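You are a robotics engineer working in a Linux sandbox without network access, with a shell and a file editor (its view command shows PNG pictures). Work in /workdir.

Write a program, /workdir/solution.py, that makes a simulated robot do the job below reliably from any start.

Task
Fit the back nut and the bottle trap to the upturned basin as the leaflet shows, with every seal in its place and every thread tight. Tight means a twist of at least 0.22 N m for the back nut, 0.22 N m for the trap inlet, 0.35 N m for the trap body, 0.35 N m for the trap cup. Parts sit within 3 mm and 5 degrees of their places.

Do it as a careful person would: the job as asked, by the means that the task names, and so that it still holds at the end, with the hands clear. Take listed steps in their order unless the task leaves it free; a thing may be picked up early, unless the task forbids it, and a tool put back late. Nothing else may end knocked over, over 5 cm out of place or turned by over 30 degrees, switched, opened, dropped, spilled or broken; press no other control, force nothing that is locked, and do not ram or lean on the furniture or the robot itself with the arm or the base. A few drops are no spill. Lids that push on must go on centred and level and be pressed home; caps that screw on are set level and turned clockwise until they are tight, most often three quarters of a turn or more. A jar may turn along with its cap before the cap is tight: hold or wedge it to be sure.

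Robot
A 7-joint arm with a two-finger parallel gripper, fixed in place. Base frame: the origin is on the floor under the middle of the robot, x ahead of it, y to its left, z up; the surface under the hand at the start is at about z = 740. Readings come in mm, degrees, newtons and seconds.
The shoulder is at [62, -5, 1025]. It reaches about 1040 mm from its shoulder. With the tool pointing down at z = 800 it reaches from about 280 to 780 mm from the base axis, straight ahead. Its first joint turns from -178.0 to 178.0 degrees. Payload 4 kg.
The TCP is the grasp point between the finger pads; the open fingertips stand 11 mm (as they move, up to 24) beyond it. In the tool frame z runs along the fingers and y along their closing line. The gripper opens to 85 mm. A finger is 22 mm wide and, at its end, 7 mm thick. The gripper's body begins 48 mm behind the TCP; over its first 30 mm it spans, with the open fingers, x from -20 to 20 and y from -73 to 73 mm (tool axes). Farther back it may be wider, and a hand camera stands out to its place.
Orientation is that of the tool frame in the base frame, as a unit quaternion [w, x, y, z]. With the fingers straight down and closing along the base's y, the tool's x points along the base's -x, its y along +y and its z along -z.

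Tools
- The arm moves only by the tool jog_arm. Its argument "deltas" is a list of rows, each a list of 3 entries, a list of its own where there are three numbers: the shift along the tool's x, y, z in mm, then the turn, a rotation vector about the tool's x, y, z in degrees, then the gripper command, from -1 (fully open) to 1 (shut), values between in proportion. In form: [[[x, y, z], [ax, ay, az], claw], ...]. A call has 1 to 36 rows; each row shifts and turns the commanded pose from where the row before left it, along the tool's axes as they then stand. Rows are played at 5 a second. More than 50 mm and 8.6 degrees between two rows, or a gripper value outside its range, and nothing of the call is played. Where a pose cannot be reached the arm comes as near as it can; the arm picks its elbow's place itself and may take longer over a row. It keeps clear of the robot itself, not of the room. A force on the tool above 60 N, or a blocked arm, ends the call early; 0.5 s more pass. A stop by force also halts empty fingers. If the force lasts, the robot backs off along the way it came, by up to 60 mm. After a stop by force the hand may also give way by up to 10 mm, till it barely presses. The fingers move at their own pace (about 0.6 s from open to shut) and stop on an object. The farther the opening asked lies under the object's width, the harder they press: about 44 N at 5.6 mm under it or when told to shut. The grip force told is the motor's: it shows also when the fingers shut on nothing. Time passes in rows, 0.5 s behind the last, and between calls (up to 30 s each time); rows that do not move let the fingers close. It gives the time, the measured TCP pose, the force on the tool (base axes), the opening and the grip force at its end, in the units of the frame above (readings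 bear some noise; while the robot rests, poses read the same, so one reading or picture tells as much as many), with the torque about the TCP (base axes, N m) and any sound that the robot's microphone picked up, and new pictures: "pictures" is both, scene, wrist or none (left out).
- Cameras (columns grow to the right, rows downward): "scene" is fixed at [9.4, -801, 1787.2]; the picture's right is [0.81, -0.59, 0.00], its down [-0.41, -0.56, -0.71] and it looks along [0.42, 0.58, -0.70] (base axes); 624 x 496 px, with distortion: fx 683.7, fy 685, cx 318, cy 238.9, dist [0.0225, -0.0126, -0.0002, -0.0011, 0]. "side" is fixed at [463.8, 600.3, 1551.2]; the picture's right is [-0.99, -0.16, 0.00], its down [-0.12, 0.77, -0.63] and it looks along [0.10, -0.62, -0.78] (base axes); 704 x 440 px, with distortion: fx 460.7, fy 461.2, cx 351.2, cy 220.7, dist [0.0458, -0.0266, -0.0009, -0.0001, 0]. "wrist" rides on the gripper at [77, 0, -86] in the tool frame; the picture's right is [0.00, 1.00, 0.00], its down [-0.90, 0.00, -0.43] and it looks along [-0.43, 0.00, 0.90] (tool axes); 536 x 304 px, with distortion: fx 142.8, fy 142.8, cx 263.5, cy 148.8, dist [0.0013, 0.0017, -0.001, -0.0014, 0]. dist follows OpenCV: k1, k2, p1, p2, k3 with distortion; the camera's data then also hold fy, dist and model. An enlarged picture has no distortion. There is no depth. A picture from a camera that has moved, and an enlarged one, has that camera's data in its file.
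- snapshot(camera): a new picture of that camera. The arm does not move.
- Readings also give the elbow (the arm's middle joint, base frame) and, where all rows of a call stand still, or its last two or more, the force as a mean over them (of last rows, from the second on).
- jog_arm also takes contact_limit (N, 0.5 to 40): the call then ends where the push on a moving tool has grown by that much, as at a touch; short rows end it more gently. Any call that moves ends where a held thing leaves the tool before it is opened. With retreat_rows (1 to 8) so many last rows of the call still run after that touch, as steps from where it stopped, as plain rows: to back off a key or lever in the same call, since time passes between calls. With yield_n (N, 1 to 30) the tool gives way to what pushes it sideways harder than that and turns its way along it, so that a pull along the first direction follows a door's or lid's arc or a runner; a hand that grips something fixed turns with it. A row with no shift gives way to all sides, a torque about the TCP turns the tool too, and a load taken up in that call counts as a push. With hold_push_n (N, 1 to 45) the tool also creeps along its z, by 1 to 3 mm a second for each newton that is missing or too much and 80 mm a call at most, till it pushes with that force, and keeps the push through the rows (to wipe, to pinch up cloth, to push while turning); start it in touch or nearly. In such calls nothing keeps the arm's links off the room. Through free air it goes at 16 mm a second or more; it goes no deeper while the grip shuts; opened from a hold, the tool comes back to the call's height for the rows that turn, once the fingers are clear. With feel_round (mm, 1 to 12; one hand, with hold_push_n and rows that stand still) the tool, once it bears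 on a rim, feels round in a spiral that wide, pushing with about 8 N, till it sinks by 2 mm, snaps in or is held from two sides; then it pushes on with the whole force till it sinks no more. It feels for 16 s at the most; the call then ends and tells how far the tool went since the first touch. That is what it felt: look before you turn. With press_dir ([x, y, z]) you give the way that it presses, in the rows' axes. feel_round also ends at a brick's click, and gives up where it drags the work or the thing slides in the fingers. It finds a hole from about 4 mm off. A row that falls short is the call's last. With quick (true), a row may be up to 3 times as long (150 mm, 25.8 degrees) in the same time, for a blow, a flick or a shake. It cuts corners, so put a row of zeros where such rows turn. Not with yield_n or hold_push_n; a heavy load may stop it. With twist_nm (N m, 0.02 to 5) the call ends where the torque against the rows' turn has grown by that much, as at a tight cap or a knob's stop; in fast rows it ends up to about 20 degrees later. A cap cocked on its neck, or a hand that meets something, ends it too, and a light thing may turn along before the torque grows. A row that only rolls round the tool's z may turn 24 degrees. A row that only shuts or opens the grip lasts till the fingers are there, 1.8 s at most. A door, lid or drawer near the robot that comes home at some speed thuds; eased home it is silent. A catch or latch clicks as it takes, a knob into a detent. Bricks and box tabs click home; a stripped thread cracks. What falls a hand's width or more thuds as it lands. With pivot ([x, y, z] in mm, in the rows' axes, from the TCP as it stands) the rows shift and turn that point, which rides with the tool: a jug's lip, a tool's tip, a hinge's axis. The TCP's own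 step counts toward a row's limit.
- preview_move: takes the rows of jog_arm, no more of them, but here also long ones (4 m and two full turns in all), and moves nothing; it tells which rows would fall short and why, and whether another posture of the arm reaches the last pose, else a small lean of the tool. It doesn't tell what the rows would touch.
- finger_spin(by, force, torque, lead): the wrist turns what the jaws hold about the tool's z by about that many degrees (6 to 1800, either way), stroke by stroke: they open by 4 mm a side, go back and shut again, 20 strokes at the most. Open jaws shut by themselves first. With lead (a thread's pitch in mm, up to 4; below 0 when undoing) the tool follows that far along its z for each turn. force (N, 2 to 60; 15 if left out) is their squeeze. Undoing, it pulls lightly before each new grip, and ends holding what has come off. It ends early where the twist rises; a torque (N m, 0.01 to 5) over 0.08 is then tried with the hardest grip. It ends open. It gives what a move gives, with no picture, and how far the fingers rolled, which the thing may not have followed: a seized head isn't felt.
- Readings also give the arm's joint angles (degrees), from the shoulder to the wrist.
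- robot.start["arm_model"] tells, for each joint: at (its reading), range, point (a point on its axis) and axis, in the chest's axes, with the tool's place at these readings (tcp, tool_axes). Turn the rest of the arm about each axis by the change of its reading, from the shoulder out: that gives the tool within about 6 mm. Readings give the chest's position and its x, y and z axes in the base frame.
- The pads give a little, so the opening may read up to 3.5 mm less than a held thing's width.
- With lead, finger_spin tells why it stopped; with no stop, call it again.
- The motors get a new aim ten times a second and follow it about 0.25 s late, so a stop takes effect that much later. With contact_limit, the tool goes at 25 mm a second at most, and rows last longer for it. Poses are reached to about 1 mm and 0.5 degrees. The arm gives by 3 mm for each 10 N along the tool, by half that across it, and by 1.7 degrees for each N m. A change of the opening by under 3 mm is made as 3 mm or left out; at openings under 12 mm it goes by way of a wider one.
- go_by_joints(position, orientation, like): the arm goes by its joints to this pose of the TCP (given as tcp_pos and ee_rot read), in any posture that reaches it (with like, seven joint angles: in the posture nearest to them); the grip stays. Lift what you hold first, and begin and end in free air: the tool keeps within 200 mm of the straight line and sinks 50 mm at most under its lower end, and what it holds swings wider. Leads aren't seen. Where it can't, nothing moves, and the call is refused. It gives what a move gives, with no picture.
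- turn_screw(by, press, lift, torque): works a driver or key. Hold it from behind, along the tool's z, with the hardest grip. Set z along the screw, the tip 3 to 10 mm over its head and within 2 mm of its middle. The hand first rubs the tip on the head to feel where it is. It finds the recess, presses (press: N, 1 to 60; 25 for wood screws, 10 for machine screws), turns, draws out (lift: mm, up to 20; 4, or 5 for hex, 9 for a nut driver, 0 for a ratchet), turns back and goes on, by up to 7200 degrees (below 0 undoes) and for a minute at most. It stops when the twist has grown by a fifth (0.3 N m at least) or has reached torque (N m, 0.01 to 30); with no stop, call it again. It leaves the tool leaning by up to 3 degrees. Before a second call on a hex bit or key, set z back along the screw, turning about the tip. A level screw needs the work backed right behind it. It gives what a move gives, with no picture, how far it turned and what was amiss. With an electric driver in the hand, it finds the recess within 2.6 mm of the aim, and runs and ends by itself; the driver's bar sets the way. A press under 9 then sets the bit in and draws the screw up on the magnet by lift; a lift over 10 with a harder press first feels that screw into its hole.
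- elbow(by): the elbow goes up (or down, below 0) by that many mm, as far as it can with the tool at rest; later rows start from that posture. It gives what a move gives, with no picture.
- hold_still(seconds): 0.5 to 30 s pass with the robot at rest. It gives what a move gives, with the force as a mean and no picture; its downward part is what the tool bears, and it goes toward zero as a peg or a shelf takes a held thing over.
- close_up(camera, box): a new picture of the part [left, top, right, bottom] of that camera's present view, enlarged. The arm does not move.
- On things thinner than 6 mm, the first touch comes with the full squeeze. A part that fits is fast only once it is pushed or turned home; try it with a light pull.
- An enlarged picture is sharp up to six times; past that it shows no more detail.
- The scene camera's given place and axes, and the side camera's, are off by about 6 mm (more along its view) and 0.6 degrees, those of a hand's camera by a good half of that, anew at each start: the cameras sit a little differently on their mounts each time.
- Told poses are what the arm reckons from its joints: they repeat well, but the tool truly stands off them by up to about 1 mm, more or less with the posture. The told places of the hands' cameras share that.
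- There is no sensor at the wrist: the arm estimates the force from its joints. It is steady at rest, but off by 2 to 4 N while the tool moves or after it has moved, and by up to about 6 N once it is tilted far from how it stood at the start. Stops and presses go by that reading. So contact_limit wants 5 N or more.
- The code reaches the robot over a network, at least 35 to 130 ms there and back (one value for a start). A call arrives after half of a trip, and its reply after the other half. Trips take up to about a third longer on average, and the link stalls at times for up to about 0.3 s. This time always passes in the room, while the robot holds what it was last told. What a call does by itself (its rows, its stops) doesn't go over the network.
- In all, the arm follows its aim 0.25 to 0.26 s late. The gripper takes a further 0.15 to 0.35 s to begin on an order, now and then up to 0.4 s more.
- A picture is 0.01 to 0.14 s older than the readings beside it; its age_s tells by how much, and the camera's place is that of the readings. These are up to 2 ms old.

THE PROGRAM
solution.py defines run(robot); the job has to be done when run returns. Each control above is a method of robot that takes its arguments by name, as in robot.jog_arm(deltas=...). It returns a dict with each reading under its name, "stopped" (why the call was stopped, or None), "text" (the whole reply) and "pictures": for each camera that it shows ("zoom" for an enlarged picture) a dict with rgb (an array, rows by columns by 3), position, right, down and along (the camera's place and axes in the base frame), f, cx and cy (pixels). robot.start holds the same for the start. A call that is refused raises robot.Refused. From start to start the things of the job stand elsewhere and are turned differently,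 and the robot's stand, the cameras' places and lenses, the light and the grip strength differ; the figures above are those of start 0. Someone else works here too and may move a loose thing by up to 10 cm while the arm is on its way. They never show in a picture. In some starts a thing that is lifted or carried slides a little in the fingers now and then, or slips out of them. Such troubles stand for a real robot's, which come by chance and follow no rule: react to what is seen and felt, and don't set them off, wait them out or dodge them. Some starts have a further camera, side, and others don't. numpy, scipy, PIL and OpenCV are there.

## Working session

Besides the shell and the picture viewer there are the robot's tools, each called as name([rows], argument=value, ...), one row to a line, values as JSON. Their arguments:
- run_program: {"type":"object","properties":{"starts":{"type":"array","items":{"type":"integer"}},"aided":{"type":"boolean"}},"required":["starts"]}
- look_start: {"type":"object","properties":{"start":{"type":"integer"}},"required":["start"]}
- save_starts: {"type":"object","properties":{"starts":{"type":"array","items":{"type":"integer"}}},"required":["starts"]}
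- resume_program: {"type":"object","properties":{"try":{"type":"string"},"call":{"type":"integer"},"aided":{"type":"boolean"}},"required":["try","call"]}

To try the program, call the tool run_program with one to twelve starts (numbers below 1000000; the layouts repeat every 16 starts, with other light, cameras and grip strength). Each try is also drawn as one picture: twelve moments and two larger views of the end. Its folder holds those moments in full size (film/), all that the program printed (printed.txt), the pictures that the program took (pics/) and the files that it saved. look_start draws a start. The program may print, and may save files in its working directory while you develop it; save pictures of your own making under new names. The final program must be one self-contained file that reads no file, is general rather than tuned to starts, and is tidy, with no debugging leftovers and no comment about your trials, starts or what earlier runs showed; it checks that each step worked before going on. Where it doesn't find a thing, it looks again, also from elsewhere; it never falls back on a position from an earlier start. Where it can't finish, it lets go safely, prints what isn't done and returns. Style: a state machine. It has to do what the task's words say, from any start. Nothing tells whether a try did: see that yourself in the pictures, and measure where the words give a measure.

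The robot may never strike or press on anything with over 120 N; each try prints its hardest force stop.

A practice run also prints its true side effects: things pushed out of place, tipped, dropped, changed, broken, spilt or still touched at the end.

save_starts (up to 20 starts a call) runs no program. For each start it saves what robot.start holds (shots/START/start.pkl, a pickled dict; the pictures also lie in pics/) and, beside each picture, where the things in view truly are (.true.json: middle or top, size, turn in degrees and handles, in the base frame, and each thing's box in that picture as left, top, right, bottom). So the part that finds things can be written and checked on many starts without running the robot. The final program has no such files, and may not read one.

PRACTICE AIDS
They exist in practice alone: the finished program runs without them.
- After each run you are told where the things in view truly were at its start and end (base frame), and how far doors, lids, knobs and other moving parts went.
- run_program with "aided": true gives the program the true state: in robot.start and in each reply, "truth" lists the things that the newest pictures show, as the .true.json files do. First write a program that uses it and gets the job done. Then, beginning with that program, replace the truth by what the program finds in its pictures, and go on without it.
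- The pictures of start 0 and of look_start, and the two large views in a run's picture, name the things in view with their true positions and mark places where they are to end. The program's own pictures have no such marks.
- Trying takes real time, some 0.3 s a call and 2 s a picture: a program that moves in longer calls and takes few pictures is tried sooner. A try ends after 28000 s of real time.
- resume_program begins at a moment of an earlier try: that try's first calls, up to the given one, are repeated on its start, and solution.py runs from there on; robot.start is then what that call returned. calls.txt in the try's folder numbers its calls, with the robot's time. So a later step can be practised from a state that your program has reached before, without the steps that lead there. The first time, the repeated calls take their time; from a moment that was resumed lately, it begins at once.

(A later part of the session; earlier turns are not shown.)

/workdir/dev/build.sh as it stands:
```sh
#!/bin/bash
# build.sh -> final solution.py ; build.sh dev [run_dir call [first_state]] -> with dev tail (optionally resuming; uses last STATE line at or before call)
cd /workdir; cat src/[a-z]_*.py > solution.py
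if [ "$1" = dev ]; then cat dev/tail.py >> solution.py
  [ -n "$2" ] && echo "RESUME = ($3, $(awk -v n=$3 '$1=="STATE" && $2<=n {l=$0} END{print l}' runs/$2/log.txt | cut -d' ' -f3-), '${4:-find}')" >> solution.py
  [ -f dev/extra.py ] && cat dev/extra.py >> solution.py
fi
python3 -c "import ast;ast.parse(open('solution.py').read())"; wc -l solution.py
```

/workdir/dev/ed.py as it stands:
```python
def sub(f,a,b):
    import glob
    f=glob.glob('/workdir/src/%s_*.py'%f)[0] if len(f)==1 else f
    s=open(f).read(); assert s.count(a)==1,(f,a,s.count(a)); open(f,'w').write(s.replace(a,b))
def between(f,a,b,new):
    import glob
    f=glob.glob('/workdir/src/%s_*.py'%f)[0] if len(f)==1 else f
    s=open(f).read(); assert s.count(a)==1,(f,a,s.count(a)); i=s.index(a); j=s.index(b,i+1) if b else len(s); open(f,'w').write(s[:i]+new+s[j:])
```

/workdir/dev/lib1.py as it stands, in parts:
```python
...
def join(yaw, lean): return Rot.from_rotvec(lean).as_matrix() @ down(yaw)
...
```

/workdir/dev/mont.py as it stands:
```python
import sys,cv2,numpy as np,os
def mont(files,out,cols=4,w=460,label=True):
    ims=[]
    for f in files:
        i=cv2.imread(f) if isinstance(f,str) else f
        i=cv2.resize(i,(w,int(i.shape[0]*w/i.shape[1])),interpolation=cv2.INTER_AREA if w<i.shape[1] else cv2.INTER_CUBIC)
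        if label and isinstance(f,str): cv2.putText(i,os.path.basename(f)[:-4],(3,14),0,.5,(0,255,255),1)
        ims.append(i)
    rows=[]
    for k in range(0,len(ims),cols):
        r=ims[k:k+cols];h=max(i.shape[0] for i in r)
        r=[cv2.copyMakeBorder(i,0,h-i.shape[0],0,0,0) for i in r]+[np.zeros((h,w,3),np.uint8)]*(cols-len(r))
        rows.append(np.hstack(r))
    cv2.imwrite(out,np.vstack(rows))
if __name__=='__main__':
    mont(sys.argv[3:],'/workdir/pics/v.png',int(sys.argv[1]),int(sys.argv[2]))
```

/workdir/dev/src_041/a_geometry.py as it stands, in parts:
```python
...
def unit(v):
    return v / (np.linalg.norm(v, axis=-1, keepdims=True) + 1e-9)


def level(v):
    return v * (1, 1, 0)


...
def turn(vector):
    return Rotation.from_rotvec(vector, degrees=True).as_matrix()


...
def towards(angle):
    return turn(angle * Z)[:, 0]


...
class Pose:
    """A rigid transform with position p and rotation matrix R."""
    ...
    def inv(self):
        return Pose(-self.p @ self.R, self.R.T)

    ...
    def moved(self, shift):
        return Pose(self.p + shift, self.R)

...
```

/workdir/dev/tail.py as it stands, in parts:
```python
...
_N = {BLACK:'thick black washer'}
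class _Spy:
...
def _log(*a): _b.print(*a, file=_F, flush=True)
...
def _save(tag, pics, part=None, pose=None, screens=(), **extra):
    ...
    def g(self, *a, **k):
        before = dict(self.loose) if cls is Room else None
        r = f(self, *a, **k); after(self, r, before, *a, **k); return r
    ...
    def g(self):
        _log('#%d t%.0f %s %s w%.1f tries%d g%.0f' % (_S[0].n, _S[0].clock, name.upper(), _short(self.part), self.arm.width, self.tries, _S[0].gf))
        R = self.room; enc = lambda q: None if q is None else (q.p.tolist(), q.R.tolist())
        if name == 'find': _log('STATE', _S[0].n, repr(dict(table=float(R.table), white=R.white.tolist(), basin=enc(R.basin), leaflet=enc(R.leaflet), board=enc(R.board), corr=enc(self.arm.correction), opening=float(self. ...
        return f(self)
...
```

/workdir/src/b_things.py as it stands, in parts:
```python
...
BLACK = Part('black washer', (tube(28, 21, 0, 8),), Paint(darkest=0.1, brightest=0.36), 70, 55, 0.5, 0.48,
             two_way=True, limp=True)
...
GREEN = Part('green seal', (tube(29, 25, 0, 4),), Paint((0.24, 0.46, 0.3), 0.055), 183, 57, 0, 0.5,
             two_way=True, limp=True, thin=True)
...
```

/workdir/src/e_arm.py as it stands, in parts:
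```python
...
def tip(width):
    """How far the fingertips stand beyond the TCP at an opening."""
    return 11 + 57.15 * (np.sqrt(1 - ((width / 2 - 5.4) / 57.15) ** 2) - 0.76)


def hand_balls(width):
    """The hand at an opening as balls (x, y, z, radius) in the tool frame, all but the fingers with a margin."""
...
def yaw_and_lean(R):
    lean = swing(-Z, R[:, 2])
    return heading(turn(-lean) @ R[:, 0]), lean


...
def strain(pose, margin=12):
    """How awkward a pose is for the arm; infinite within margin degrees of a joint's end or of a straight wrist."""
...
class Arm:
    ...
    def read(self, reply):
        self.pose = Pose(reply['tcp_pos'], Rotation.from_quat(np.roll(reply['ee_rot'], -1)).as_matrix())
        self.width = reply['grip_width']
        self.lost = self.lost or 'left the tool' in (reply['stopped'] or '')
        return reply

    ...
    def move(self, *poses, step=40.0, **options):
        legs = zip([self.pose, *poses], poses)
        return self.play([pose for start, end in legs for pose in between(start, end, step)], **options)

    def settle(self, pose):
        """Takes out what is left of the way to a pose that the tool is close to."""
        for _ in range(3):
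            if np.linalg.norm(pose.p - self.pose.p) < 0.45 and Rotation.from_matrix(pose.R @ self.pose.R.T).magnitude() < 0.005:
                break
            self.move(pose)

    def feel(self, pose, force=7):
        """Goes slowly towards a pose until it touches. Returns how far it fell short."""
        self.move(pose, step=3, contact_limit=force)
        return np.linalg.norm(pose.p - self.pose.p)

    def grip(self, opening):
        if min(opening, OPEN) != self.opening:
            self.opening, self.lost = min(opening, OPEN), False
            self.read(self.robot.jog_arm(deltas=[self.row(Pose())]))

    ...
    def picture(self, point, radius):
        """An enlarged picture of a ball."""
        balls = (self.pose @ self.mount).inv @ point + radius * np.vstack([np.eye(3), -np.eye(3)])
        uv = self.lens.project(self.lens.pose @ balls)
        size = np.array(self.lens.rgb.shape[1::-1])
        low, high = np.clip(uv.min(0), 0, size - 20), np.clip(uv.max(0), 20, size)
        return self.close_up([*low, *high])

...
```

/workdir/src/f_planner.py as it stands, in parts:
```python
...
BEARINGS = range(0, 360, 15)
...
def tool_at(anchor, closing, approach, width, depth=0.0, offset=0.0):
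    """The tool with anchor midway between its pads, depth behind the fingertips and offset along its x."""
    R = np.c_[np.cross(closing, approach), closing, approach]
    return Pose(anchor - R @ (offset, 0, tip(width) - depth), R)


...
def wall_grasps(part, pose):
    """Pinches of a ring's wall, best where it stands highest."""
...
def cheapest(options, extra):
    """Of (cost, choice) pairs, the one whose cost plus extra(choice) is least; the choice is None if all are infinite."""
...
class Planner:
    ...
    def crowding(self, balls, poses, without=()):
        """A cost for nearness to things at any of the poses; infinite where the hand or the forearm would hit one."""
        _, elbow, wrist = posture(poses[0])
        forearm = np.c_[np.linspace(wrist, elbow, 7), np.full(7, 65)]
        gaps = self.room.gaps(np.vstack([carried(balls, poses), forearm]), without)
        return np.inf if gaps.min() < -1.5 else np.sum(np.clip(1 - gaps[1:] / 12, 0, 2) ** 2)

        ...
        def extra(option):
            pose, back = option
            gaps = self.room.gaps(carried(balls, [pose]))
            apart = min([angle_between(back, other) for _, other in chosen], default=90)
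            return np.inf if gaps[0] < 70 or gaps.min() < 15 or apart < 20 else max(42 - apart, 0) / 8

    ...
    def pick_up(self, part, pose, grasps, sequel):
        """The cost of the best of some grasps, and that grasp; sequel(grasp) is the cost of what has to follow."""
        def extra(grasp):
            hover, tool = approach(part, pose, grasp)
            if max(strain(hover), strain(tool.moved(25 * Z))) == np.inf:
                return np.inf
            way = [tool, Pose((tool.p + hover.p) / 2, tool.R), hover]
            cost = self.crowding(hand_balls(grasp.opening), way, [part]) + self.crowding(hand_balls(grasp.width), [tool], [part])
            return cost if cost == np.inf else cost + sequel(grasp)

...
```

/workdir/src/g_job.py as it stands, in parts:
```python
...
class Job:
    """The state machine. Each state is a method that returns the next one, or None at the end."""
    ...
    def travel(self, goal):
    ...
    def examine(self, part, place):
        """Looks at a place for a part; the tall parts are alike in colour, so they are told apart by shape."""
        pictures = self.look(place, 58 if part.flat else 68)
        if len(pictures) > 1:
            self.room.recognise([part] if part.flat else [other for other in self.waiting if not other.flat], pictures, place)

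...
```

```bash
cd /workdir && grep -h -E "(CARRY|RECOVER|PLACE) (black|white)" runs/04[13]*/log.txt | awk '{printf "%s %s %s %s | ", $3,$4,$5,$7} /PLACE white/{print ""}'; dev/lg 043_start11 150 | sed -n '/FIND black/,/FIND white/p' | grep -E "recog|feel|RECOVER|grasp"; dev/lg 043_start11 150 | sed -n '/FIND blue/,/FIND inlet/p' | grep -E "recog|feel|RECOVER|grasp"
```

```text
CARRY black w55.9  | PLACE black w55.9  | CARRY white w55.2  | PLACE white w55.2  | 
CARRY black w56.1  | PLACE black w56.1  | CARRY white w56.1  | PLACE white w56.1  | 
CARRY black w55.6  | PLACE black w55.2  | CARRY white w56.1  | PLACE white w56.1  | 
CARRY black w55.8  | PLACE black w55.8  | CARRY white w55.8  | PLACE white w55.8  | 
CARRY black w54.9  | PLACE black w54.9  | CARRY white w55.2  | PLACE white w55.2  | 
RECOVER black w49.9  | CARRY black w55.2  | PLACE black w55.2  | CARRY white w55.9  | PLACE white w55.9  | 
RECOVER black w48.8 g29 | RECOVER black w49.2 g28 | RECOVER black w48.8 g30 | RECOVER black w49.5 g29 | CARRY black w56.1 g30 | PLACE black w56.1 g0 | CARRY white w55.4 g30 | PLACE white w55.4 g0 | 
RECOVER black w49.0 g44 | CARRY black w56.1 g45 | PLACE black w56.1 g0 | CARRY white w55.1 g45 | PLACE white w55.1 g0 | 
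CARRY black w55.1 g43 | PLACE black w55.1 g0 | CARRY white w56.2 g44 | PLACE white w56.2 g0 | 
CARRY black w55.8 g36 | PLACE black w54.7 g0 | CARRY white w56.1 g36 | PLACE white w56.1 g0 | 
CARRY black w56.0 g41 | PLACE black w56.0 g0 | CARRY white w55.7 g41 | PLACE white w55.7 g0 | 
RECOVER black w50.5 g36 | CARRY black w56.0 g36 | PLACE black w56.0 g0 | CARRY white w55.1 g36 | PLACE white w55.1 g0 | 
    z012 recognise black [550.7 117.6 760.5] 0.51 err[ 0.7 -1.4  0.5] tilt0/0
    grasp pitch 0 open 71 lean 0 
    feel left [0.9 0.1 0.4]
#104 t226 RECOVER black w48.8 tries1 g29
    z014 recognise black [550.6 118.4 760.5] 0.52 err[ 0.6 -0.6  0.5] tilt0/0
    grasp pitch 0 open 71 lean 0 
    feel left [1.  0.  0.1]
#121 t247 RECOVER black w49.2 tries2 g28
    z016 recognise black [551.4 116.5 760.5] 0.54 err[ 0.4 -0.5  0.5] tilt0/0
    grasp pitch 8 open 71 lean 8 
    feel left [ 0.4 -0.2 -0.5]
#136 t270 RECOVER black w48.8 tries3 g30
    z018 recognise black [551.3 115.5 760.5] 0.52 err[ 1.3 -0.5  0.5] tilt0/0
    grasp pitch 24 open 71 lean 24 
    feel left [ 0.1  0.4 -0.5]
#153 t293 RECOVER black w49.5 tries4 g29
    z020 recognise black [550.8 114.9 760.5] 0.53 err[ 0.8 -1.1  0.5] tilt0/0
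    grasp pitch 8 open 71 lean 8 
    feel left [ 0.1 -0.2  0.6]
    feel left [ 0.7  0.  -3.9]
    z032 recognise blue [412.7  12.6 740.5] 0.52 err[ 0.7 -1.4  1. ] tilt0/0
    grasp pitch 8 open 54 lean 8 
    feel left [-0.   0.1 -0.1]
#276 t562 RECOVER blue w24.8 tries1 g2
    z034 recognise blue [412.7  12.8 740.5] 0.51 err[ 0.7 -1.2  1. ] tilt0/0
    grasp pitch 8 open 54 lean 8 
    feel left [-0.4 -0.2 -0.6]
    feel left [ 0.3 -0.3 -5.8]
```

```bash
cd /workdir && for s in 11 15 5; do echo == $s; dev/lg 043_start$s 150 | sed -n '/FIND green/,/FIND cup/p' | grep -E "recognise green|feel|on_stack|board" | awk '/feel/{printf " F%s", substr($0,14); next} {printf "\n%s", substr($0,4)}' ; done
```

```text
== 11

 z059 recognise green [729.1  96.1 760.5] 0.56 err[ 1.1 -0.9  0.5] tilt0/0 F [-0.3 -0.  -0.2]
 z060 recognise green [729.2 103.1 760.5] 0.51 err[ 1.2 -0.9  0.5] tilt0/0 F [0.6 1.5 1.1]
 z061 recognise green [735.5  97.3 760.5] 0.51 err[ 0.5 -0.7  0.5] tilt0/0 F [-0.1  0.6 -0.8]
 z062 recognise green [734.  105.  760.5] 0.52 err[ 1.  -1.   0.5] tilt0/0 F [ 0.1 -0.4  1.2]
 z063 recognise green [739.5 110.  760.5] 0.55 err[ 1.5 -1.   0.5] tilt0/0 F [ 0.1  0.3 -0. ]
 z064 recognise green [738.5 100.5 760.5] 0.53 err[ 0.5 -0.5  0.5] tilt0/0 F [-0.2  0.  -0.1]
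 z065 recognise green [742.6 109.3 760.5] 0.53 err[ 0.6 -0.7  0.5] tilt0/0 F [-0.2 -0.6 -0.8]
 z066 recognise green [743.1 116.  760.5] 0.52 err[ 1.1 -1.   0.5] tilt0/0 F [-0.5  0.1 -0. ]
 z067 recognise green [743.9 101.3 760.5] 0.45 err[ 0.9 -0.7 -0.5] tilt0/5 F [-0.6 -0.3  1.3]
 z068 recognise green [755.6 108.4 760.3] 0.50 err[ 1.1 -1.5  1.3] tilt14/15 F [-0.   0.7  0. ] F [-0.1  0.2 -0.7]
 z071 on_stack [ 0.4 -0.1  7. ] 0.45 err[ 0.6 -1.2  0.4] tilt12/12 F [-0.5  0.4 -9.4]
 z072 board [654.6 161.5 740.5]
 z073 on_stack [0.8 0.  0.5] 0.49 err[ 0.4 -1.   1. ] tilt1/0== 15

 z048 recognise green [797.7 203.9 759.6] 0.59 err[ 0.7 -0.1 -0.4] tilt0/0 F [-0.  -0.1  0.5]
 z049 recognise green [801.  206.3 759.6] 0.57 err[ 1.  -0.7 -0.4] tilt0/0 F [0.1 0.3 0.4]
 z050 recognise green [808.2 205.  759.6] 0.49 err[ 1.2 -0.  -0.4] tilt0/0 F [ 0.6 -0.1  0.7]
 z051 recognise green [809.1 214.7 759.6] 0.57 err[ 1.1 -0.3 -0.4] tilt0/0 F [-0.3 -0.4 -0.6]
 z052 recognise green [822.6 210.3 759.9] 0.49 err[ 0.9 -0.6 -0.1] tilt10/11 F [-0.  -0.   0.9] F [0.1 0.1 0.1]
 z055 on_stack [0.4 0.2 6.5] 0.42 err[ 1.  -0.5 -0.9] tilt17/15 F [ -0.9  -1.8 -11.6]
 z056 on_stack [0.6 0.4 7.4] 0.42 err[ 1.4 -0.2 -0.1] tilt14/13 F [  0.4  -3.1 -12. ]
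 z057 on_stack [0.9 0.  7.4] 0.44 err[ 1.7 -0.6 -1. ] tilt13/13 F [  0.1  -2.3 -12. ]
 z058 on_stack [0.6 0.1 7.5] 0.45 err[ 1.4 -0.5 -1. ] tilt13/13 F [  0.2  -2.8 -11. ]
 z059 on_stack [0.5 0.3 0.3] 0.49 err[ 1.4  0.1 -0.1] tilt1/0== 5

 z047 recognise green [720.2 144.4 758.9] 0.57 err[ 0.2  0.4 -1.1] tilt0/0 F [ 0.4  0.  -0. ]
 z048 recognise green [723.4 152.7 758.9] 0.50 err[-0.6  0.7 -1.1] tilt0/0 F [0.9 0.3 0.6]
 z049 recognise green [725.8 142.5 758.9] 0.52 err[-0.2  0.5 -1.1] tilt0/0 F [-0.2 -0.   0.8]
 z050 recognise green [738.  136.2 758.7] 0.52 err[-0.5  0.9 -1.4] tilt16/15 F [-0.1  1.1 -0.3] F [ 0.  -0.3  0.3]
 z053 on_stack [0.1 0.2 6.8] 0.46 err[-0.2  1.1 -1.3] tilt12/12 F [ -1.9   0.6 -10.3]
 z054 board [632.2 173.2 738.9]
 z055 on_stack [ 0.4 -0.5  0.4] 0.50 err[ 0.3  0.1 -0.7] tilt1/0
```

```bash
cd /workdir && dev/lg 043_start11 100 | grep -E "^#.* black" | head -8; sed -n '97,106p' runs/043_start11/calls.txt | tr '\n' ';'; cat > dev/extra.py <<'E'

def _exp(self):
  try:
    A,R=self.arm,self.room; S=_S[0]; P=BLACK
    def ts():
        A.picture(A.pose@(20*Z),50); t=S.truth[_N[P]]
        return 'dz%.1f t%d w%.1f g%.0f'%(t['centre'][2]-4-(A.pose.p[2]-tip(A.width)),t['tilt'],A.width,S.gf)
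    for w,lev in [(0,-1.5),(0,-.5),(0,.5),(0,1.5),(0,3),(50,-1),(50,1.5),(52,1.5),(0,-1),(0,-2.5)]:
        self.examine(P,R.loose.pop(P)@P.middle); p=R.loose[P].p
        tool=tool_at(p+lev*Z,towards(100),-Z,55)
        A.grip(71); self.travel(tool.moved(25*Z)); A.settle(tool.moved(25*Z)); A.feel(tool,8); A.settle(tool); A.grip(w); s='%s z%.1f '%(p,A.pose.p[2]-tip(55))+ts()
        A.move(A.pose.moved(25*Z),step=8); s+=' | '+ts()
        A.move(A.pose.moved(30*Z),A.pose); s+=' | '+ts(); A.feel(tool,6)
        for o in np.arange(A.width+4,60,4): A.grip(o)
        A.grip(71); A.move(A.pose.moved(30*Z),step=8); _log('EXP',w,lev,s)
  except Trouble as t: _log('EXP',t)
Job.find=_exp
E
dev/build.sh dev 043_start11 90; grep -m2 -n STATE runs/043_start11/log.txt | cut -c1-30
```

```text
#0 t0 BEGIN black w85.1 tries0 g0
#1 t12 SURVEY black w85.1 tries0 g0
#11 t24 CALIBRATE black w85.1 tries0 g0
#29 t62 SEARCH black w32.3 tries0 g0
#90 t194 FIND black w85.1 tries0 g0
#96 t214 PICK black w85.1 tries0 g0
#104 t226 RECOVER black w48.8 tries1 g29
#104 t226 LET_GO black w48.8 tries1 g29
97 216.9 s jog_arm;98 218.7 s jog_arm;99 218.8 s close_up;100 219.7 s jog_arm;101 220.5 s jog_arm;102 221.3 s jog_arm;103 223.7 s jog_arm;104 225.6 s jog_arm;105 227.0 s jog_arm;106 228.2 s jog_arm;1728 solution.py
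20:STATE 90 {'table': 740.5041
30:STATE 106 {'table': 740.504
```

resume_program(try="043_start11", call=90, aided=true)

```text
start 11: the program ran to its end; ended at 206 s after 8 calls; force stops 0; side effects: none; picture: runs/044_start11/film.png
truly, at the start (base frame, mm): thick black washer middle [550.0, 119.0, 764.0], turned -95.0 degrees; white washer middle [648.0, 210.0, 762.0], turned -95.0 degrees; blue seal middle [412.0, 14.0, 745.0], turned -29.0 degrees; red seal middle [559.0, 218.0, 762.0], turned -95.0 degrees; dip tube middle [581.0, -334.0, 770.0], turned -115.0 degrees; green seal middle [729.0, 103.0, 762.0], turned -95.0 degrees; back nut middle [427.0, 178.0, 747.0], turned -154.0 degrees; trap inlet middle [490.0, -332.0, 763.0], turned -39.0 degrees; trap body middle [752.0, -414.0, 767.0], turned 168.0 degrees; trap cup middle [440.0, -64.0, 764.0], turned 2.0 degrees
truly, at the end (base frame, mm): thick black washer middle [550.0, 119.0, 764.0], turned -95.0 degrees; white washer middle [648.0, 210.0, 762.0], turned -95.0 degrees; blue seal middle [412.0, 14.0, 745.0], turned -29.0 degrees; red seal middle [559.0, 218.0, 762.0], turned -95.0 degrees; dip tube middle [581.0, -334.0, 770.0], turned -115.0 degrees; green seal middle [729.0, 103.0, 762.0], turned -95.0 degrees; back nut middle [427.0, 178.0, 747.0], turned -154.0 degrees; trap inlet middle [490.0, -332.0, 763.0], turned -39.0 degrees; trap body middle [752.0, -414.0, 767.0], turned 168.0 degrees; trap cup middle [440.0, -64.0, 764.0], turned 2.0 degrees; seal board middle [644.0, 161.0, 751.0], turned -95.0 degrees
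calls 97 clock 206 cpu 1
```

```bash
cd /workdir && dev/lg 044_start11 | grep -E "EXP|!|Err"
```

```text
EXP there is no clear way
```

```bash
cd /workdir && sed -i 's/tool=tool_at(p+lev\*Z,towards(100),-Z,55)/tool=min((tool_at(p+lev*Z,towards(y),-Z,55) for y in BEARINGS),key=strain)/' dev/extra.py && dev/build.sh dev 043_start11 90
```

```text
1728 solution.py
```

resume_program(try="043_start11", call=90, aided=true)

```text
start 11: the program ran to its end; ended at 516 s after 261 calls; force stops 0; side effects: none; picture: runs/045_start11/film.png
truly, at the start (base frame, mm): thick black washer middle [550.0, 119.0, 764.0], turned -95.0 degrees; white washer middle [648.0, 210.0, 762.0], turned -95.0 degrees; blue seal middle [412.0, 14.0, 745.0], turned -29.0 degrees; red seal middle [559.0, 218.0, 762.0], turned -95.0 degrees; dip tube middle [581.0, -334.0, 770.0], turned -115.0 degrees; green seal middle [729.0, 103.0, 762.0], turned -95.0 degrees; back nut middle [427.0, 178.0, 747.0], turned -154.0 degrees; trap inlet middle [490.0, -332.0, 763.0], turned -39.0 degrees; trap body middle [752.0, -414.0, 767.0], turned 168.0 degrees; trap cup middle [440.0, -64.0, 764.0], turned 2.0 degrees
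truly, at the end (base frame, mm): thick black washer middle [551.0, 113.0, 765.0], turned -97.0 degrees; white washer middle [647.0, 207.0, 762.0], turned -93.0 degrees; blue seal middle [412.0, 14.0, 745.0], turned -29.0 degrees; red seal middle [557.0, 210.0, 762.0], turned -93.0 degrees; dip tube middle [581.0, -334.0, 770.0], turned -115.0 degrees; green seal middle [732.0, 101.0, 762.0], turned -93.0 degrees; back nut middle [427.0, 178.0, 747.0], turned -154.0 degrees; trap inlet middle [490.0, -332.0, 763.0], turned -39.0 degrees; trap body middle [752.0, -414.0, 767.0], turned 168.0 degrees; trap cup middle [440.0, -64.0, 764.0], turned 2.0 degrees; seal board middle [645.0, 155.0, 751.0], turned -93.0 degrees; leaflet middle [906.0, -136.0, 873.0], turned -93.0 degrees
calls 350 clock 516 cpu 10
```

```bash
cd /workdir && dev/lg 045_start11 | grep -E "EXP|!|Err"
```

```text
EXP 0 -1.5 [550.7 117.6 760.5] z759.0 dz0.9 t0 w55.1 g0 | dz0.6 t0 w55.1 g0 | dz2.1 t0 w54.8 g0
EXP 0 -0.5 [550.8 117.6 760.5] z759.2 dz0.8 t0 w54.8 g0 | dz0.5 t0 w54.8 g0 | dz0.0 t0 w54.8 g0
EXP 0 0.5 [549.6 116.7 760.5] z761.0 dz-1.0 t0 w54.8 g0 | dz-0.9 t0 w54.8 g0 | dz-1.0 t0 w54.8 g0
EXP 0 1.5 [550.  115.8 760.5] z761.7 dz-0.7 t0 w54.8 g0 | dz-0.9 t0 w55.1 g0 | dz-1.3 t0 w55.1 g0
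EXP 0 3 [550.9 115.2 760.5] z763.5 dz-3.5 t0 w54.8 g0 | dz-3.2 t0 w54.8 g0 | dz-3.2 t0 w54.8 g0
EXP 50 -1 [551.4 114.4 760.5] z759.6 dz0.4 t0 w54.8 g0 | dz0.5 t0 w54.8 g0 | dz0.7 t0 w54.8 g0
EXP 50 1.5 [552.3 114.1 760.5] z761.4 dz-0.4 t0 w54.8 g0 | dz-0.8 t0 w54.8 g0 | dz-1.3 t0 w54.8 g0
EXP 52 1.5 [552.1 112.9 760.5] z762.2 dz-1.8 t0 w53.1 g0 | dz-26.6 t0 w52.5 g0 | dz-27.4 t0 w52.5 g0
EXP 0 -1 [553.1 111.7 760.5] z759.8 dz0.2 t0 w54.8 g0 | dz-0.2 t0 w54.8 g0 | dz0.2 t0 w54.8 g0
EXP 0 -2.5 [553.5 111.  760.5] z763.7 dz3.2 t2 w37.3 g0 | dz0.3 t1 w30.4 g0 | dz0.3 t1 w30.4 g0
```

```bash
cd /workdir && cat > dev/extra.py <<'E'

def _exp(self):
    A,R=self.arm,self.room; S=_S[0]; P=BLACK; pics=[]
    def ts(tag):
        pics.append(A.picture(A.pose@(20*Z),45)); t=S.truth[_N[P]]
        _log('EXP',tag,A.pose.inv@np.array(t['centre']),'tipz %.1f t%d w%.1f yaw %.0f'%((A.pose.p[2]-tip(A.width)),t['tilt'],A.width,yaw_and_lean(A.pose.R)[0]),t['yaw'])
    ts('at'); A.grip(71); ts('open'); A.grip(0); ts('shut'); A.grip(71); ts('open'); A.grip(0); ts('shut2'); A.grip(71); A.grip(60); A.grip(0); ts('shut3'); A.grip(71); A.move(A.pose.moved(2*Z)); A.grip(0); ts('higher')
    _save('exp',pics[:1]+pics[2:3]+pics[-1:])
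Job.pick=_exp
E
dev/build.sh dev 043_start11 104 pick
```

```text
1720 solution.py
```

resume_program(try="043_start11", call=104, aided=true)

```text
start 11: the program ran to its end; ended at 240 s after 18 calls; force stops 0; side effects: bt rubber is still touched; picture: runs/046_start11/film.png
truly, at the start (base frame, mm): thick black washer middle [550.0, 119.0, 764.0], turned -95.0 degrees; white washer middle [648.0, 210.0, 762.0], turned -95.0 degrees; blue seal middle [412.0, 14.0, 745.0], turned -29.0 degrees; red seal middle [559.0, 218.0, 762.0], turned -95.0 degrees; dip tube middle [581.0, -334.0, 770.0], turned -115.0 degrees; green seal middle [729.0, 103.0, 762.0], turned -95.0 degrees; back nut middle [427.0, 178.0, 747.0], turned -154.0 degrees; trap inlet middle [490.0, -332.0, 763.0], turned -39.0 degrees; trap body middle [752.0, -414.0, 767.0], turned 168.0 degrees; trap cup middle [440.0, -64.0, 764.0], turned 2.0 degrees
truly, at the end (base frame, mm): thick black washer middle [550.0, 119.0, 764.0], turned -97.0 degrees; white washer middle [658.0, 200.0, 762.0], turned -101.0 degrees; blue seal middle [412.0, 14.0, 745.0], turned -29.0 degrees; red seal middle [570.0, 217.0, 762.0], turned -102.0 degrees; dip tube middle [581.0, -334.0, 770.0], turned -115.0 degrees; green seal middle [726.0, 83.0, 762.0], turned -102.0 degrees; back nut middle [427.0, 178.0, 747.0], turned -154.0 degrees; trap inlet middle [490.0, -332.0, 763.0], turned -39.0 degrees; trap body middle [752.0, -414.0, 767.0], turned 168.0 degrees; trap cup middle [440.0, -64.0, 764.0], turned 2.0 degrees; seal board middle [648.0, 150.0, 751.0], turned -102.0 degrees; leaflet middle [906.0, -136.0, 873.0], turned -93.0 degrees
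calls 121 clock 240 cpu 0
```

```bash
cd /workdir && dev/lg 046_start11 | grep -E "EXP|!|Err"; python3 dev/mont.py 1 1400 runs/046_start11/z001_exp.jpg
```

```text
EXP at [ 0.7 -0.5 17.3] tipz 759.8 t0 w48.8 yaw 60 -95.0
EXP open [ 0.6 -0.3 16.6] tipz 764.5 t0 w71.3 yaw 60 -95.0
EXP shut [ 0.4 -0.4 16.9] tipz 760.7 t0 w55.1 yaw 60 -95.0
EXP open [ 0.4 -0.4 16.9] tipz 764.8 t0 w71.3 yaw 60 -95.0
EXP shut2 [ 0.4 -0.4 17. ] tipz 760.8 t0 w55.1 yaw 60 -95.0
EXP shut3 [ 0.5 -0.4 17.1] tipz 760.9 t0 w55.1 yaw 60 -95.0
EXP higher [ 0.4 -0.4 19.2] tipz 761.8 t0 w49.2 yaw 60 -97.0
```

View /workdir/pics/v.png

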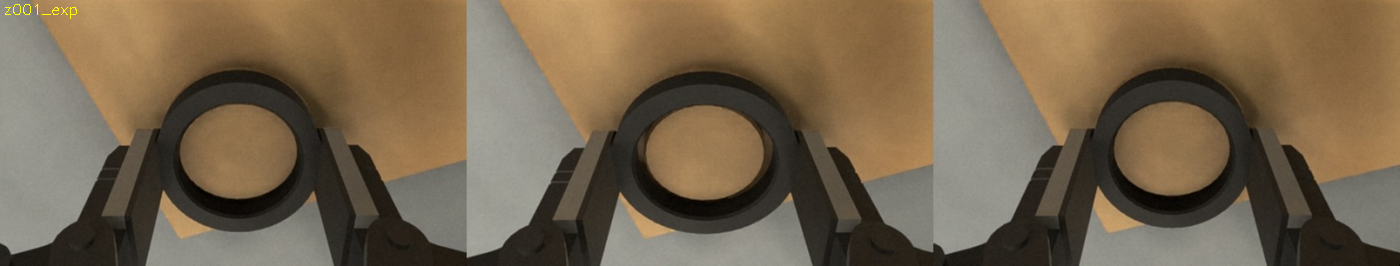

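```bash
cd /workdir && rm dev/extra.py; python3 dev/mont.py 1 1300 runs/043_start15/z055_chk_green.jpg runs/043_start15/z057_chk_green.jpg runs/043_start14/z029_chk_blue.jpg; dev/lg 043_start14 150 | sed -n '/FIND blue/,/FIND inlet/p' | grep -E "z0|feel"; dev/lg 043_start6 150 | sed -n '/FIND blue/,/FIND inlet/p' | grep -E "z0|feel|grasp"
```

```text
    z026 recognise blue [349.4 174.1 740.3] 0.59 err[-0.6  0.1  0.8] tilt0/0
    z027 confirm True [ 0.  -0.1  0. ] 0.58 err[-0.6  0.   0.8] tilt0/0
    feel left [ 0.5 -0.3  0.7]
    z028 in_hand [-0.5 -0.  -0. ] [-0. -0.  0.] 0.36 err[-0.1 -0.1 -0.4] tilt0/1 exp err[ 0.3  0.2 -0.5] tilt0/1
    feel left [ 0.1  0.4 -5.3]
    z029 on_stack [ 7.6 -7.4  8.3] 0.43 err[-0.2  0.4  0.5] tilt46/46
    feel left [-3.1  3.2 -6.2]
    z030 on_stack [ 4.4 -4.5  5.5] 0.58 err[-0.2  0.1  0.9] tilt25/24
    feel left [0.1 0.6 0.9]
    z031 on_stack [ 6.7 -1.9  5.6] 0.60 err[ 0.3 -0.2  0.8] tilt28/28
    feel left [-2.6  0.9 -6.1]
    z032 on_stack [ 3.2 -0.9  4.5] 0.59 err[ 0.1 -0.5  0.2] tilt12/12
    feel left [-0.3 -0.1  0.5]
    z033 on_stack [ 3.2 -0.7  4.4] 0.58 err[ 0.1 -0.3  0.1] tilt12/12
    feel left [ 0.   0.9 -5.2]
    z034 on_stack [-0.1  0.1  0.2] 0.65 err[-0.1  0.1  1.1] tilt0/0
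    z024 recognise blue [658.8 114.6 739.9] 0.47 err[-0.2  0.6  0.4] tilt0/0
    grasp pitch 0 open 54 lean 0 
    z025 confirm True [-0.2 -0.1 -0. ] 0.48 err[-0.4  0.6  0.4] tilt0/0
    feel left [ 0.9  0.3 -0.5]
    z026 in_hand [0.9 0.  0. ] [0. 0. 0.] 0.39 err[ 0.8 -0.   1. ] tilt0/0 exp err[ 0.2 -0.7  1. ] tilt0/0
    feel left [-0.1 -0.3 -5.6]
    z027 on_stack [-5.4  5.3 18.2] 0.41 err[-1.1 -0.1  0.6] tilt179/180
    grasp None 
    grasp pitch 124 open 54 lean 55 -> [517.3 -14.4 754.4] tilt 65 lean 60
    z028 confirm True [ 0.1  0.2 -0. ] 0.32 err[-1.   0.1  0.6] tilt179/180
    feel left [ 0.2 -1.3  0.1]
    feel left [-0.4  0.2 -3.6]
    z029 recognise blue [517.2 -19.  739.9] 0.53 err[-0.8  1.   0.4] tilt0/0
    grasp pitch 0 open 54 lean 0 
    z030 confirm True [-0.2 -0.3 -0. ] 0.46 err[-1.   0.7  0.4] tilt0/0
    feel left [ 0.9 -0.4  0.2]
    z031 in_hand [ 1. -0. -0.] [-0. -0. -0.] 0.33 err[-1.3  0.4 -0.1] tilt0/0 exp err[-2.2  0.9 -0.1] tilt0/0
    feel left [ 0.4 -0.7 -6.1]
    z032 on_stack [0.5 0.1 0.2] 0.59 err[-0.3 -0.3  0.6] tilt0/0
```

View /workdir/pics/v.png

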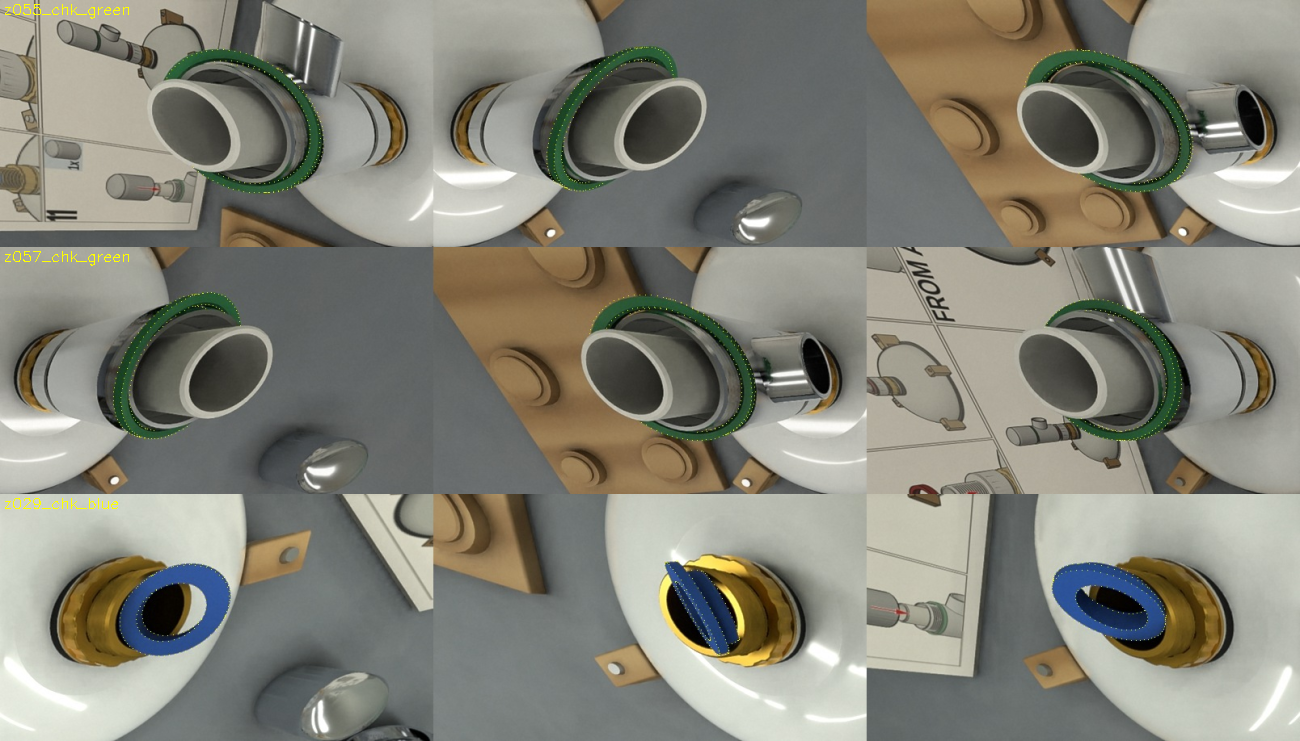

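```bash
cd /workdir && cat > dev/extra.py <<'E'

TRACKS = dict(
 old=((6, 30), (6, -3.5), (-1, -3.5), (-3.5, 1), (-7, 4.5), (-12, 5), (0, 30)),
 high=((6, 30), (6, -3.5), (-1, -3.5), (-2.5, 1), (-4, 6), (-7, 9), (-13, 9), (-6, 30)),
 steep=((6, 30), (6, -3.5), (-1.5, -3.5), (-2.5, 3), (-4, 9), (-14, 11), (-14, 30)),
 low=((6, 30), (6, -5), (-2, -5), (-4, 1), (-6, 7), (-14, 8), (-8, 30)))
def _exp(self):
    A,R=self.arm,self.room; S=_S[0]; P=GREEN; rng=np.random.default_rng(1); res={}
    def T():
        A.picture(A.pose@(40*Z),90); S.snapshot(camera='scene'); t=S.truth[P.name]; return np.array(t['centre'],float),t['tilt'],np.array(S.truth['white washer']['centre'])
    def poses(centre,outward,track,lean=35):
        approach = turn(lean * np.cross(Z, outward)) @ -Z; upward = np.cross(np.cross(Z, outward), approach); rim=P.radius-2.3
        return min(([tool_at(centre + (rim + r) * outward + z * Z + 15 * upward, side * upward, approach, 30) for r, z in track] for side in (-1,1)),key=lambda p:strain(p[1])+strain(p[0]))
    home=T()[0]; home=level(home)-level(unit(home))*30
    try:
      for k in range(36):
        name=list(TRACKS)[k%4]; c,t,_=T(); c0=level(c)+(R.table+20+rng.uniform(-1,.5))*Z
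        opts=[(strain(q[1])+strain(q[0])+strain(q[-2])+.1*towards(b)@(home-level(c))+rng.uniform(0,2),b,q) for b in BEARINGS for q in [poses(c0,towards(b),TRACKS[name])]]
        _,b,q=cheapest([(o[0],o) for o in opts],lambda o:self.planner.crowding(hand_balls(30),[o[2][1],o[2][0]],[P]))[1]
        A.grip(30); self.travel(q[0]); A.settle(q[0]); A.feel(q[1]); A.settle(q[1]); A.move(*q[2:-1],step=1.5); A.move(q[-1],step=15)
        c2,t2,_=T(); ok=t2>4 or c2[2]>763; res.setdefault(name,[]).append(int(ok)); _log('EXP',name,b,'dz%.1f'%(c0[2]-760),'moved %.0f'%np.linalg.norm(level(c2-c)),'tilt',t2,c2[2])
        for n in range(3):
            if not (t2>3 or c2[2]>762.5): break
            d=unit(level(c2-c)) if n==0 else d; A.grip(0)
            tl=lambda r,z:min((tool_at(level(c2)+d*r+z*Z,s*d,-Z,0) for s in (-1,1)),key=strain)
            self.travel(tl(44,790)); A.move(tl(44,756),step=8); A.move(tl(36-(7,4,4)[n],756),step=1.5); A.move(tl(44,756),tl(44,790),step=8); c2,t2,_=T()
        if t2>3 or c2[2]>762.5 or c2[2]<761: _log('EXP not reseated',c2,t2); break
    except Trouble as t: _log('EXP',t)
    _log('EXP',res)
Job.find=_exp
E
dev/build.sh dev 043_start11 522
```

```text
1741 solution.py
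```

resume_program(try="043_start11", call=522, aided=true)

```text
start 11: the program ran to its end; ended at 1152 s after 37 calls; force stops 0; side effects: none; picture: runs/047_start11/film.png
truly, at the start (base frame, mm): thick black washer middle [550.0, 119.0, 764.0], turned -95.0 degrees; white washer middle [648.0, 210.0, 762.0], turned -95.0 degrees; blue seal middle [412.0, 14.0, 745.0], turned -29.0 degrees; red seal middle [559.0, 218.0, 762.0], turned -95.0 degrees; dip tube middle [581.0, -334.0, 770.0], turned -115.0 degrees; green seal middle [729.0, 103.0, 762.0], turned -95.0 degrees; back nut middle [427.0, 178.0, 747.0], turned -154.0 degrees; trap inlet middle [490.0, -332.0, 763.0], turned -39.0 degrees; trap body middle [752.0, -414.0, 767.0], turned 168.0 degrees; trap cup middle [440.0, -64.0, 764.0], turned 2.0 degrees
truly, at the end (base frame, mm): thick black washer middle [617.0, -150.0, 814.0], turned -95.0 degrees; white washer middle [619.0, -150.0, 820.0], turned -95.0 degrees; blue seal middle [618.0, -150.0, 853.0], turned -48.0 degrees; red seal middle [558.0, 220.0, 762.0], turned -95.0 degrees; dip tube middle [581.0, -334.0, 770.0], turned -115.0 degrees; green seal middle [719.0, 112.0, 761.0], turned -67.0 degrees; back nut middle [618.0, -150.0, 829.0], turned -148.0 degrees; trap inlet middle [618.0, -150.0, 866.0], turned -46.0 degrees; trap body middle [522.0, -448.0, 765.0], turned -178.0 degrees; trap cup middle [440.0, -64.0, 764.0], turned 2.0 degrees; seal board middle [643.0, 162.0, 751.0], turned -95.0 degrees; leaflet middle [906.0, -136.0, 873.0], turned -93.0 degrees
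calls 558 clock 1152 cpu 0
```

```bash
cd /workdir; dev/lg 047_start11 | grep -E "EXP|!|Err"
```

```text
EXP old 270 dz0.3 moved 16 tilt 15 761.0
EXP not reseated [719. 112. 761.] 15
EXP {'old': [1]}
```

```bash
cd /workdir && python3 - <<'E'
exec(open('/workdir/dev/ed.py').read())
between('/workdir/dev/extra.py',"        for n in range(3):","        if t2>3 or c2[2]>762.5 or","""        for n in range(3):
            if not (t2>3 or c2[2]>762.5 or c2[2]<761): break
            R.loose.pop(P,None); self.examine(P,c2); g=self.planner.pick_up(P,R.loose[P],wall_grasps(P,R.loose[P]),lambda g:0)[1]
            b=S.truth['seal board']; peg=level(np.array(b['centre'],float))+turn(b['yaw']*Z)@(BP)+760*Z
            A.grip(g.opening); h,tl=approach(P,R.loose[P],g); self.travel(h); A.settle(h); A.feel(tl.moved(-Z),8); A.grip(0); A.move(A.pose.moved(20*Z),step=8)
            c3=T()[0]; A.move(A.pose.moved(level(peg-c3)),step=8); A.feel(A.pose.moved(-25*Z),7); A.grip(g.opening); A.move(A.pose.moved(30*Z),step=8); c2,t2,_=T()
""")
sub('/workdir/dev/extra.py',"    home=T()[0];","    c=T()[0]; b=S.truth['seal board']; BP=level(turn(-b['yaw']*Z)@(c-b['centre'])); _log('EXP',BP)\n    home=T()[0];")
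sub('/workdir/dev/extra.py',"    c=T()[0]; b=S","    self.examine(P,R.loose[P].p); c=T()[0]; b=S")
sub('/workdir/dev/extra.py',"ok=t2>4 or c2[2]>763;","ok=t2>4 or c2[2]>763;")
E
dev/build.sh dev 043_start11 90
```

```text
1743 solution.py
```

resume_program(try="043_start11", call=90, aided=true)

```text
start 11: the program ran to its end; ended at 506 s after 230 calls; force stops 0; side effects: none; picture: runs/048_start11/film.png
truly, at the start (base frame, mm): thick black washer middle [550.0, 119.0, 764.0], turned -95.0 degrees; white washer middle [648.0, 210.0, 762.0], turned -95.0 degrees; blue seal middle [412.0, 14.0, 745.0], turned -29.0 degrees; red seal middle [559.0, 218.0, 762.0], turned -95.0 degrees; dip tube middle [581.0, -334.0, 770.0], turned -115.0 degrees; green seal middle [729.0, 103.0, 762.0], turned -95.0 degrees; back nut middle [427.0, 178.0, 747.0], turned -154.0 degrees; trap inlet middle [490.0, -332.0, 763.0], turned -39.0 degrees; trap body middle [752.0, -414.0, 767.0], turned 168.0 degrees; trap cup middle [440.0, -64.0, 764.0], turned 2.0 degrees
truly, at the end (base frame, mm): thick black washer middle [560.0, 115.0, 764.0], turned -96.0 degrees; white washer middle [659.0, 205.0, 762.0], turned -96.0 degrees; blue seal middle [412.0, 14.0, 745.0], turned -29.0 degrees; red seal middle [569.0, 214.0, 762.0], turned -95.0 degrees; dip tube middle [581.0, -334.0, 770.0], turned -115.0 degrees; green seal middle [748.0, 102.0, 761.0], turned -155.0 degrees; back nut middle [427.0, 178.0, 747.0], turned -154.0 degrees; trap inlet middle [490.0, -332.0, 763.0], turned -39.0 degrees; trap body middle [752.0, -414.0, 767.0], turned 168.0 degrees; trap cup middle [440.0, -64.0, 764.0], turned 2.0 degrees; seal board middle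 [654.0, 155.0, 751.0], turned -96.0 degrees; leaflet middle [906.0, -136.0, 873.0], turned -93.0 degrees
calls 319 clock 506 cpu 35
```

```bash
cd /workdir; dev/lg 048_start11 | grep -E "EXP|!|Err"
```

```text
EXP [50.4 89.7  0. ]
EXP old 270 dz0.3 moved 10 tilt 0 762.0
EXP high 105 dz0.6 moved 5 tilt 0 762.0
EXP steep 120 dz0.5 moved 4 tilt 0 762.0
EXP low 105 dz-0.5 moved 13 tilt 0 762.0
EXP old 270 dz0.5 moved 15 tilt 15 761.0
EXP high 270 dz0.1 moved 4 tilt 0 762.0
EXP steep 105 dz1.0 moved 3 tilt 2 762.0
EXP low 270 dz0.3 moved 16 tilt 15 761.0
EXP old 120 dz0.3 moved 14 tilt 7 762.0
EXP high 270 dz0.6 moved 4 tilt 3 763.0
     ! jog_arm  ['stopped in row 3: the held thing left the tool; the commanded pose is now the measured one']
EXP stopped in row 3: the held thing left the tool; the commanded pose is now the measured one
EXP {'old': [0, 1, 1], 'high': [0, 0, 0], 'steep': [0, 0], 'low': [0, 1]}
```

```bash
cd /workdir && cat > dev/extra.py <<'E'

OLD=((6, -3.5), (-1, -3.5), (-3.5, 1), (-7, 4.5), (-12, 5))
TRACKS = dict(
 old=(35,1.5,OLD),
 lean50=(50,1.5,((6,-3),(-2,-3),(-4,2),(-7,6),(-14,7))),
 deep=(35,1.5,((6,-5),(-2,-5),(-4.5,0),(-8,3.5),(-12,5.5),(-17,6))),
 fast=(35,5,OLD),
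 lean25=(22,1.5,((6,-5),(-1,-5),(-3.5,0),(-7,3.5),(-13,4.5))),
 back=(42,1.5,((6,-4),(-4,-4),(-5,1),(-7,5),(-15,6))))
def _exp(self):
    A,R=self.arm,self.room; S=_S[0]; P=GREEN; rng=np.random.default_rng(2); res={}
    def T():
        A.picture(A.pose@(40*Z),90); t=S.truth[P.name]; return np.array(t['centre'],float),t['tilt']
    def poses(centre,outward,lean,step,track):
        approach = turn(lean * np.cross(Z, outward)) @ -Z; upward = np.cross(np.cross(Z, outward), approach); rim=P.radius-2.3
        return min(([tool_at(centre + (rim + r) * outward + z * Z + 15 * upward, side * upward, approach, 30) for r, z in ((6,30),*track,(0,30))] for side in (-1,1)),key=lambda p:strain(p[1])+strain(p[0]))
    self.examine(P,R.loose[P].p); c=T()[0]; b=S.truth['seal board']; BP=level(turn(-b['yaw']*Z)@(c-b['centre']))
    home=level(c)-level(unit(c))*30; off=lambda c,t:t>4 or abs(c[2]-762)>1.5
    for k in range(54):
      try:
        c2,t2=T()
        for n in range(3):
            if not off(c2,t2): break
            R.loose.pop(P,None); self.examine(P,c2); g=self.planner.pick_up(P,R.loose[P],wall_grasps(P,R.loose[P]),lambda g:0)[1]
            b=S.truth['seal board']; peg=level(np.array(b['centre'],float))+turn(b['yaw']*Z)@(BP)+760*Z
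            A.grip(g.opening); h,tl=approach(P,R.loose[P],g); self.travel(h); A.settle(h); A.feel(tl.moved(-Z),8); A.grip(0); A.move(A.pose.moved(20*Z),step=8)
            c3=T()[0]; A.move(A.pose.moved(level(peg-c3)),step=8); A.feel(A.pose.moved(-25*Z),7); A.grip(g.opening); A.move(A.pose.moved(30*Z),step=8); c2,t2=T()
        if off(c2,t2): _log('EXP not reseated',c2,t2); break
        name=list(TRACKS)[k%6]; c=c2; c0=level(c)+(760+rng.uniform(-.8,.8))*Z
        bt=S.truth['seal board']; R.board=Pose(level(np.array(bt['centre'],float))+R.table*Z,R.board.R)
        opts=[(strain(q[1])+strain(q[0])+strain(q[-2])+.15*towards(b)@(home-level(c))+rng.uniform(0,3),b,q) for b in BEARINGS for q in [poses(c0,towards(b),*TRACKS[name])]]
        _,b,q=cheapest([(o[0],o) for o in opts],lambda o:self.planner.crowding(hand_balls(30),[o[2][1],o[2][0]],[P]))[1]
        A.grip(30); self.travel(q[0]); A.settle(q[0]); A.feel(q[1]); A.settle(q[1]); A.move(*q[2:-1],step=TRACKS[name][1]); A.move(q[-1],step=15)
        c2,t2=T(); res.setdefault(name,[]).append('%s b%d z%.1f m%.0f'%('OK' if off(c2,t2) else '--',b,c0[2]-760,np.linalg.norm(level(c2-c))))
      except Exception as t: _log('EXP',repr(t)[:50]); A.grip(30); A.move(A.pose.moved(30*Z),step=8)
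    for k,v in res.items(): _log('EXP',k,', '.join(v))
Job.find=_exp
E
dev/build.sh dev 043_start11 90
```

```text
1748 solution.py
```

resume_program(try="043_start11", call=90, aided=true)

```text
start 11: the program ran to its end; ended at 2399 s after 1383 calls; force stops 0; side effects: none; picture: runs/049_start11/film.png
truly, at the start (base frame, mm): thick black washer middle [550.0, 119.0, 764.0], turned -95.0 degrees; white washer middle [648.0, 210.0, 762.0], turned -95.0 degrees; blue seal middle [412.0, 14.0, 745.0], turned -29.0 degrees; red seal middle [559.0, 218.0, 762.0], turned -95.0 degrees; dip tube middle [581.0, -334.0, 770.0], turned -115.0 degrees; green seal middle [729.0, 103.0, 762.0], turned -95.0 degrees; back nut middle [427.0, 178.0, 747.0], turned -154.0 degrees; trap inlet middle [490.0, -332.0, 763.0], turned -39.0 degrees; trap body middle [752.0, -414.0, 767.0], turned 168.0 degrees; trap cup middle [440.0, -64.0, 764.0], turned 2.0 degrees
truly, at the end (base frame, mm): thick black washer middle [581.0, 125.0, 764.0], turned -96.0 degrees; white washer middle [678.0, 214.0, 762.0], turned -95.0 degrees; blue seal middle [412.0, 14.0, 745.0], turned -29.0 degrees; red seal middle [589.0, 222.0, 762.0], turned -95.0 degrees; dip tube middle [581.0, -334.0, 770.0], turned -115.0 degrees; green seal middle [744.0, 114.0, 761.0], turned -111.0 degrees; back nut middle [427.0, 178.0, 747.0], turned -154.0 degrees; trap inlet middle [490.0, -332.0, 763.0], turned -39.0 degrees; trap body middle [752.0, -414.0, 767.0], turned 168.0 degrees; trap cup middle [440.0, -64.0, 764.0], turned 2.0 degrees; seal board middle [675.0, 165.0, 751.0], turned -96.0 degrees; leaflet middle [906.0, -136.0, 873.0], turned -93.0 degrees
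calls 1472 clock 2399 cpu 338
```

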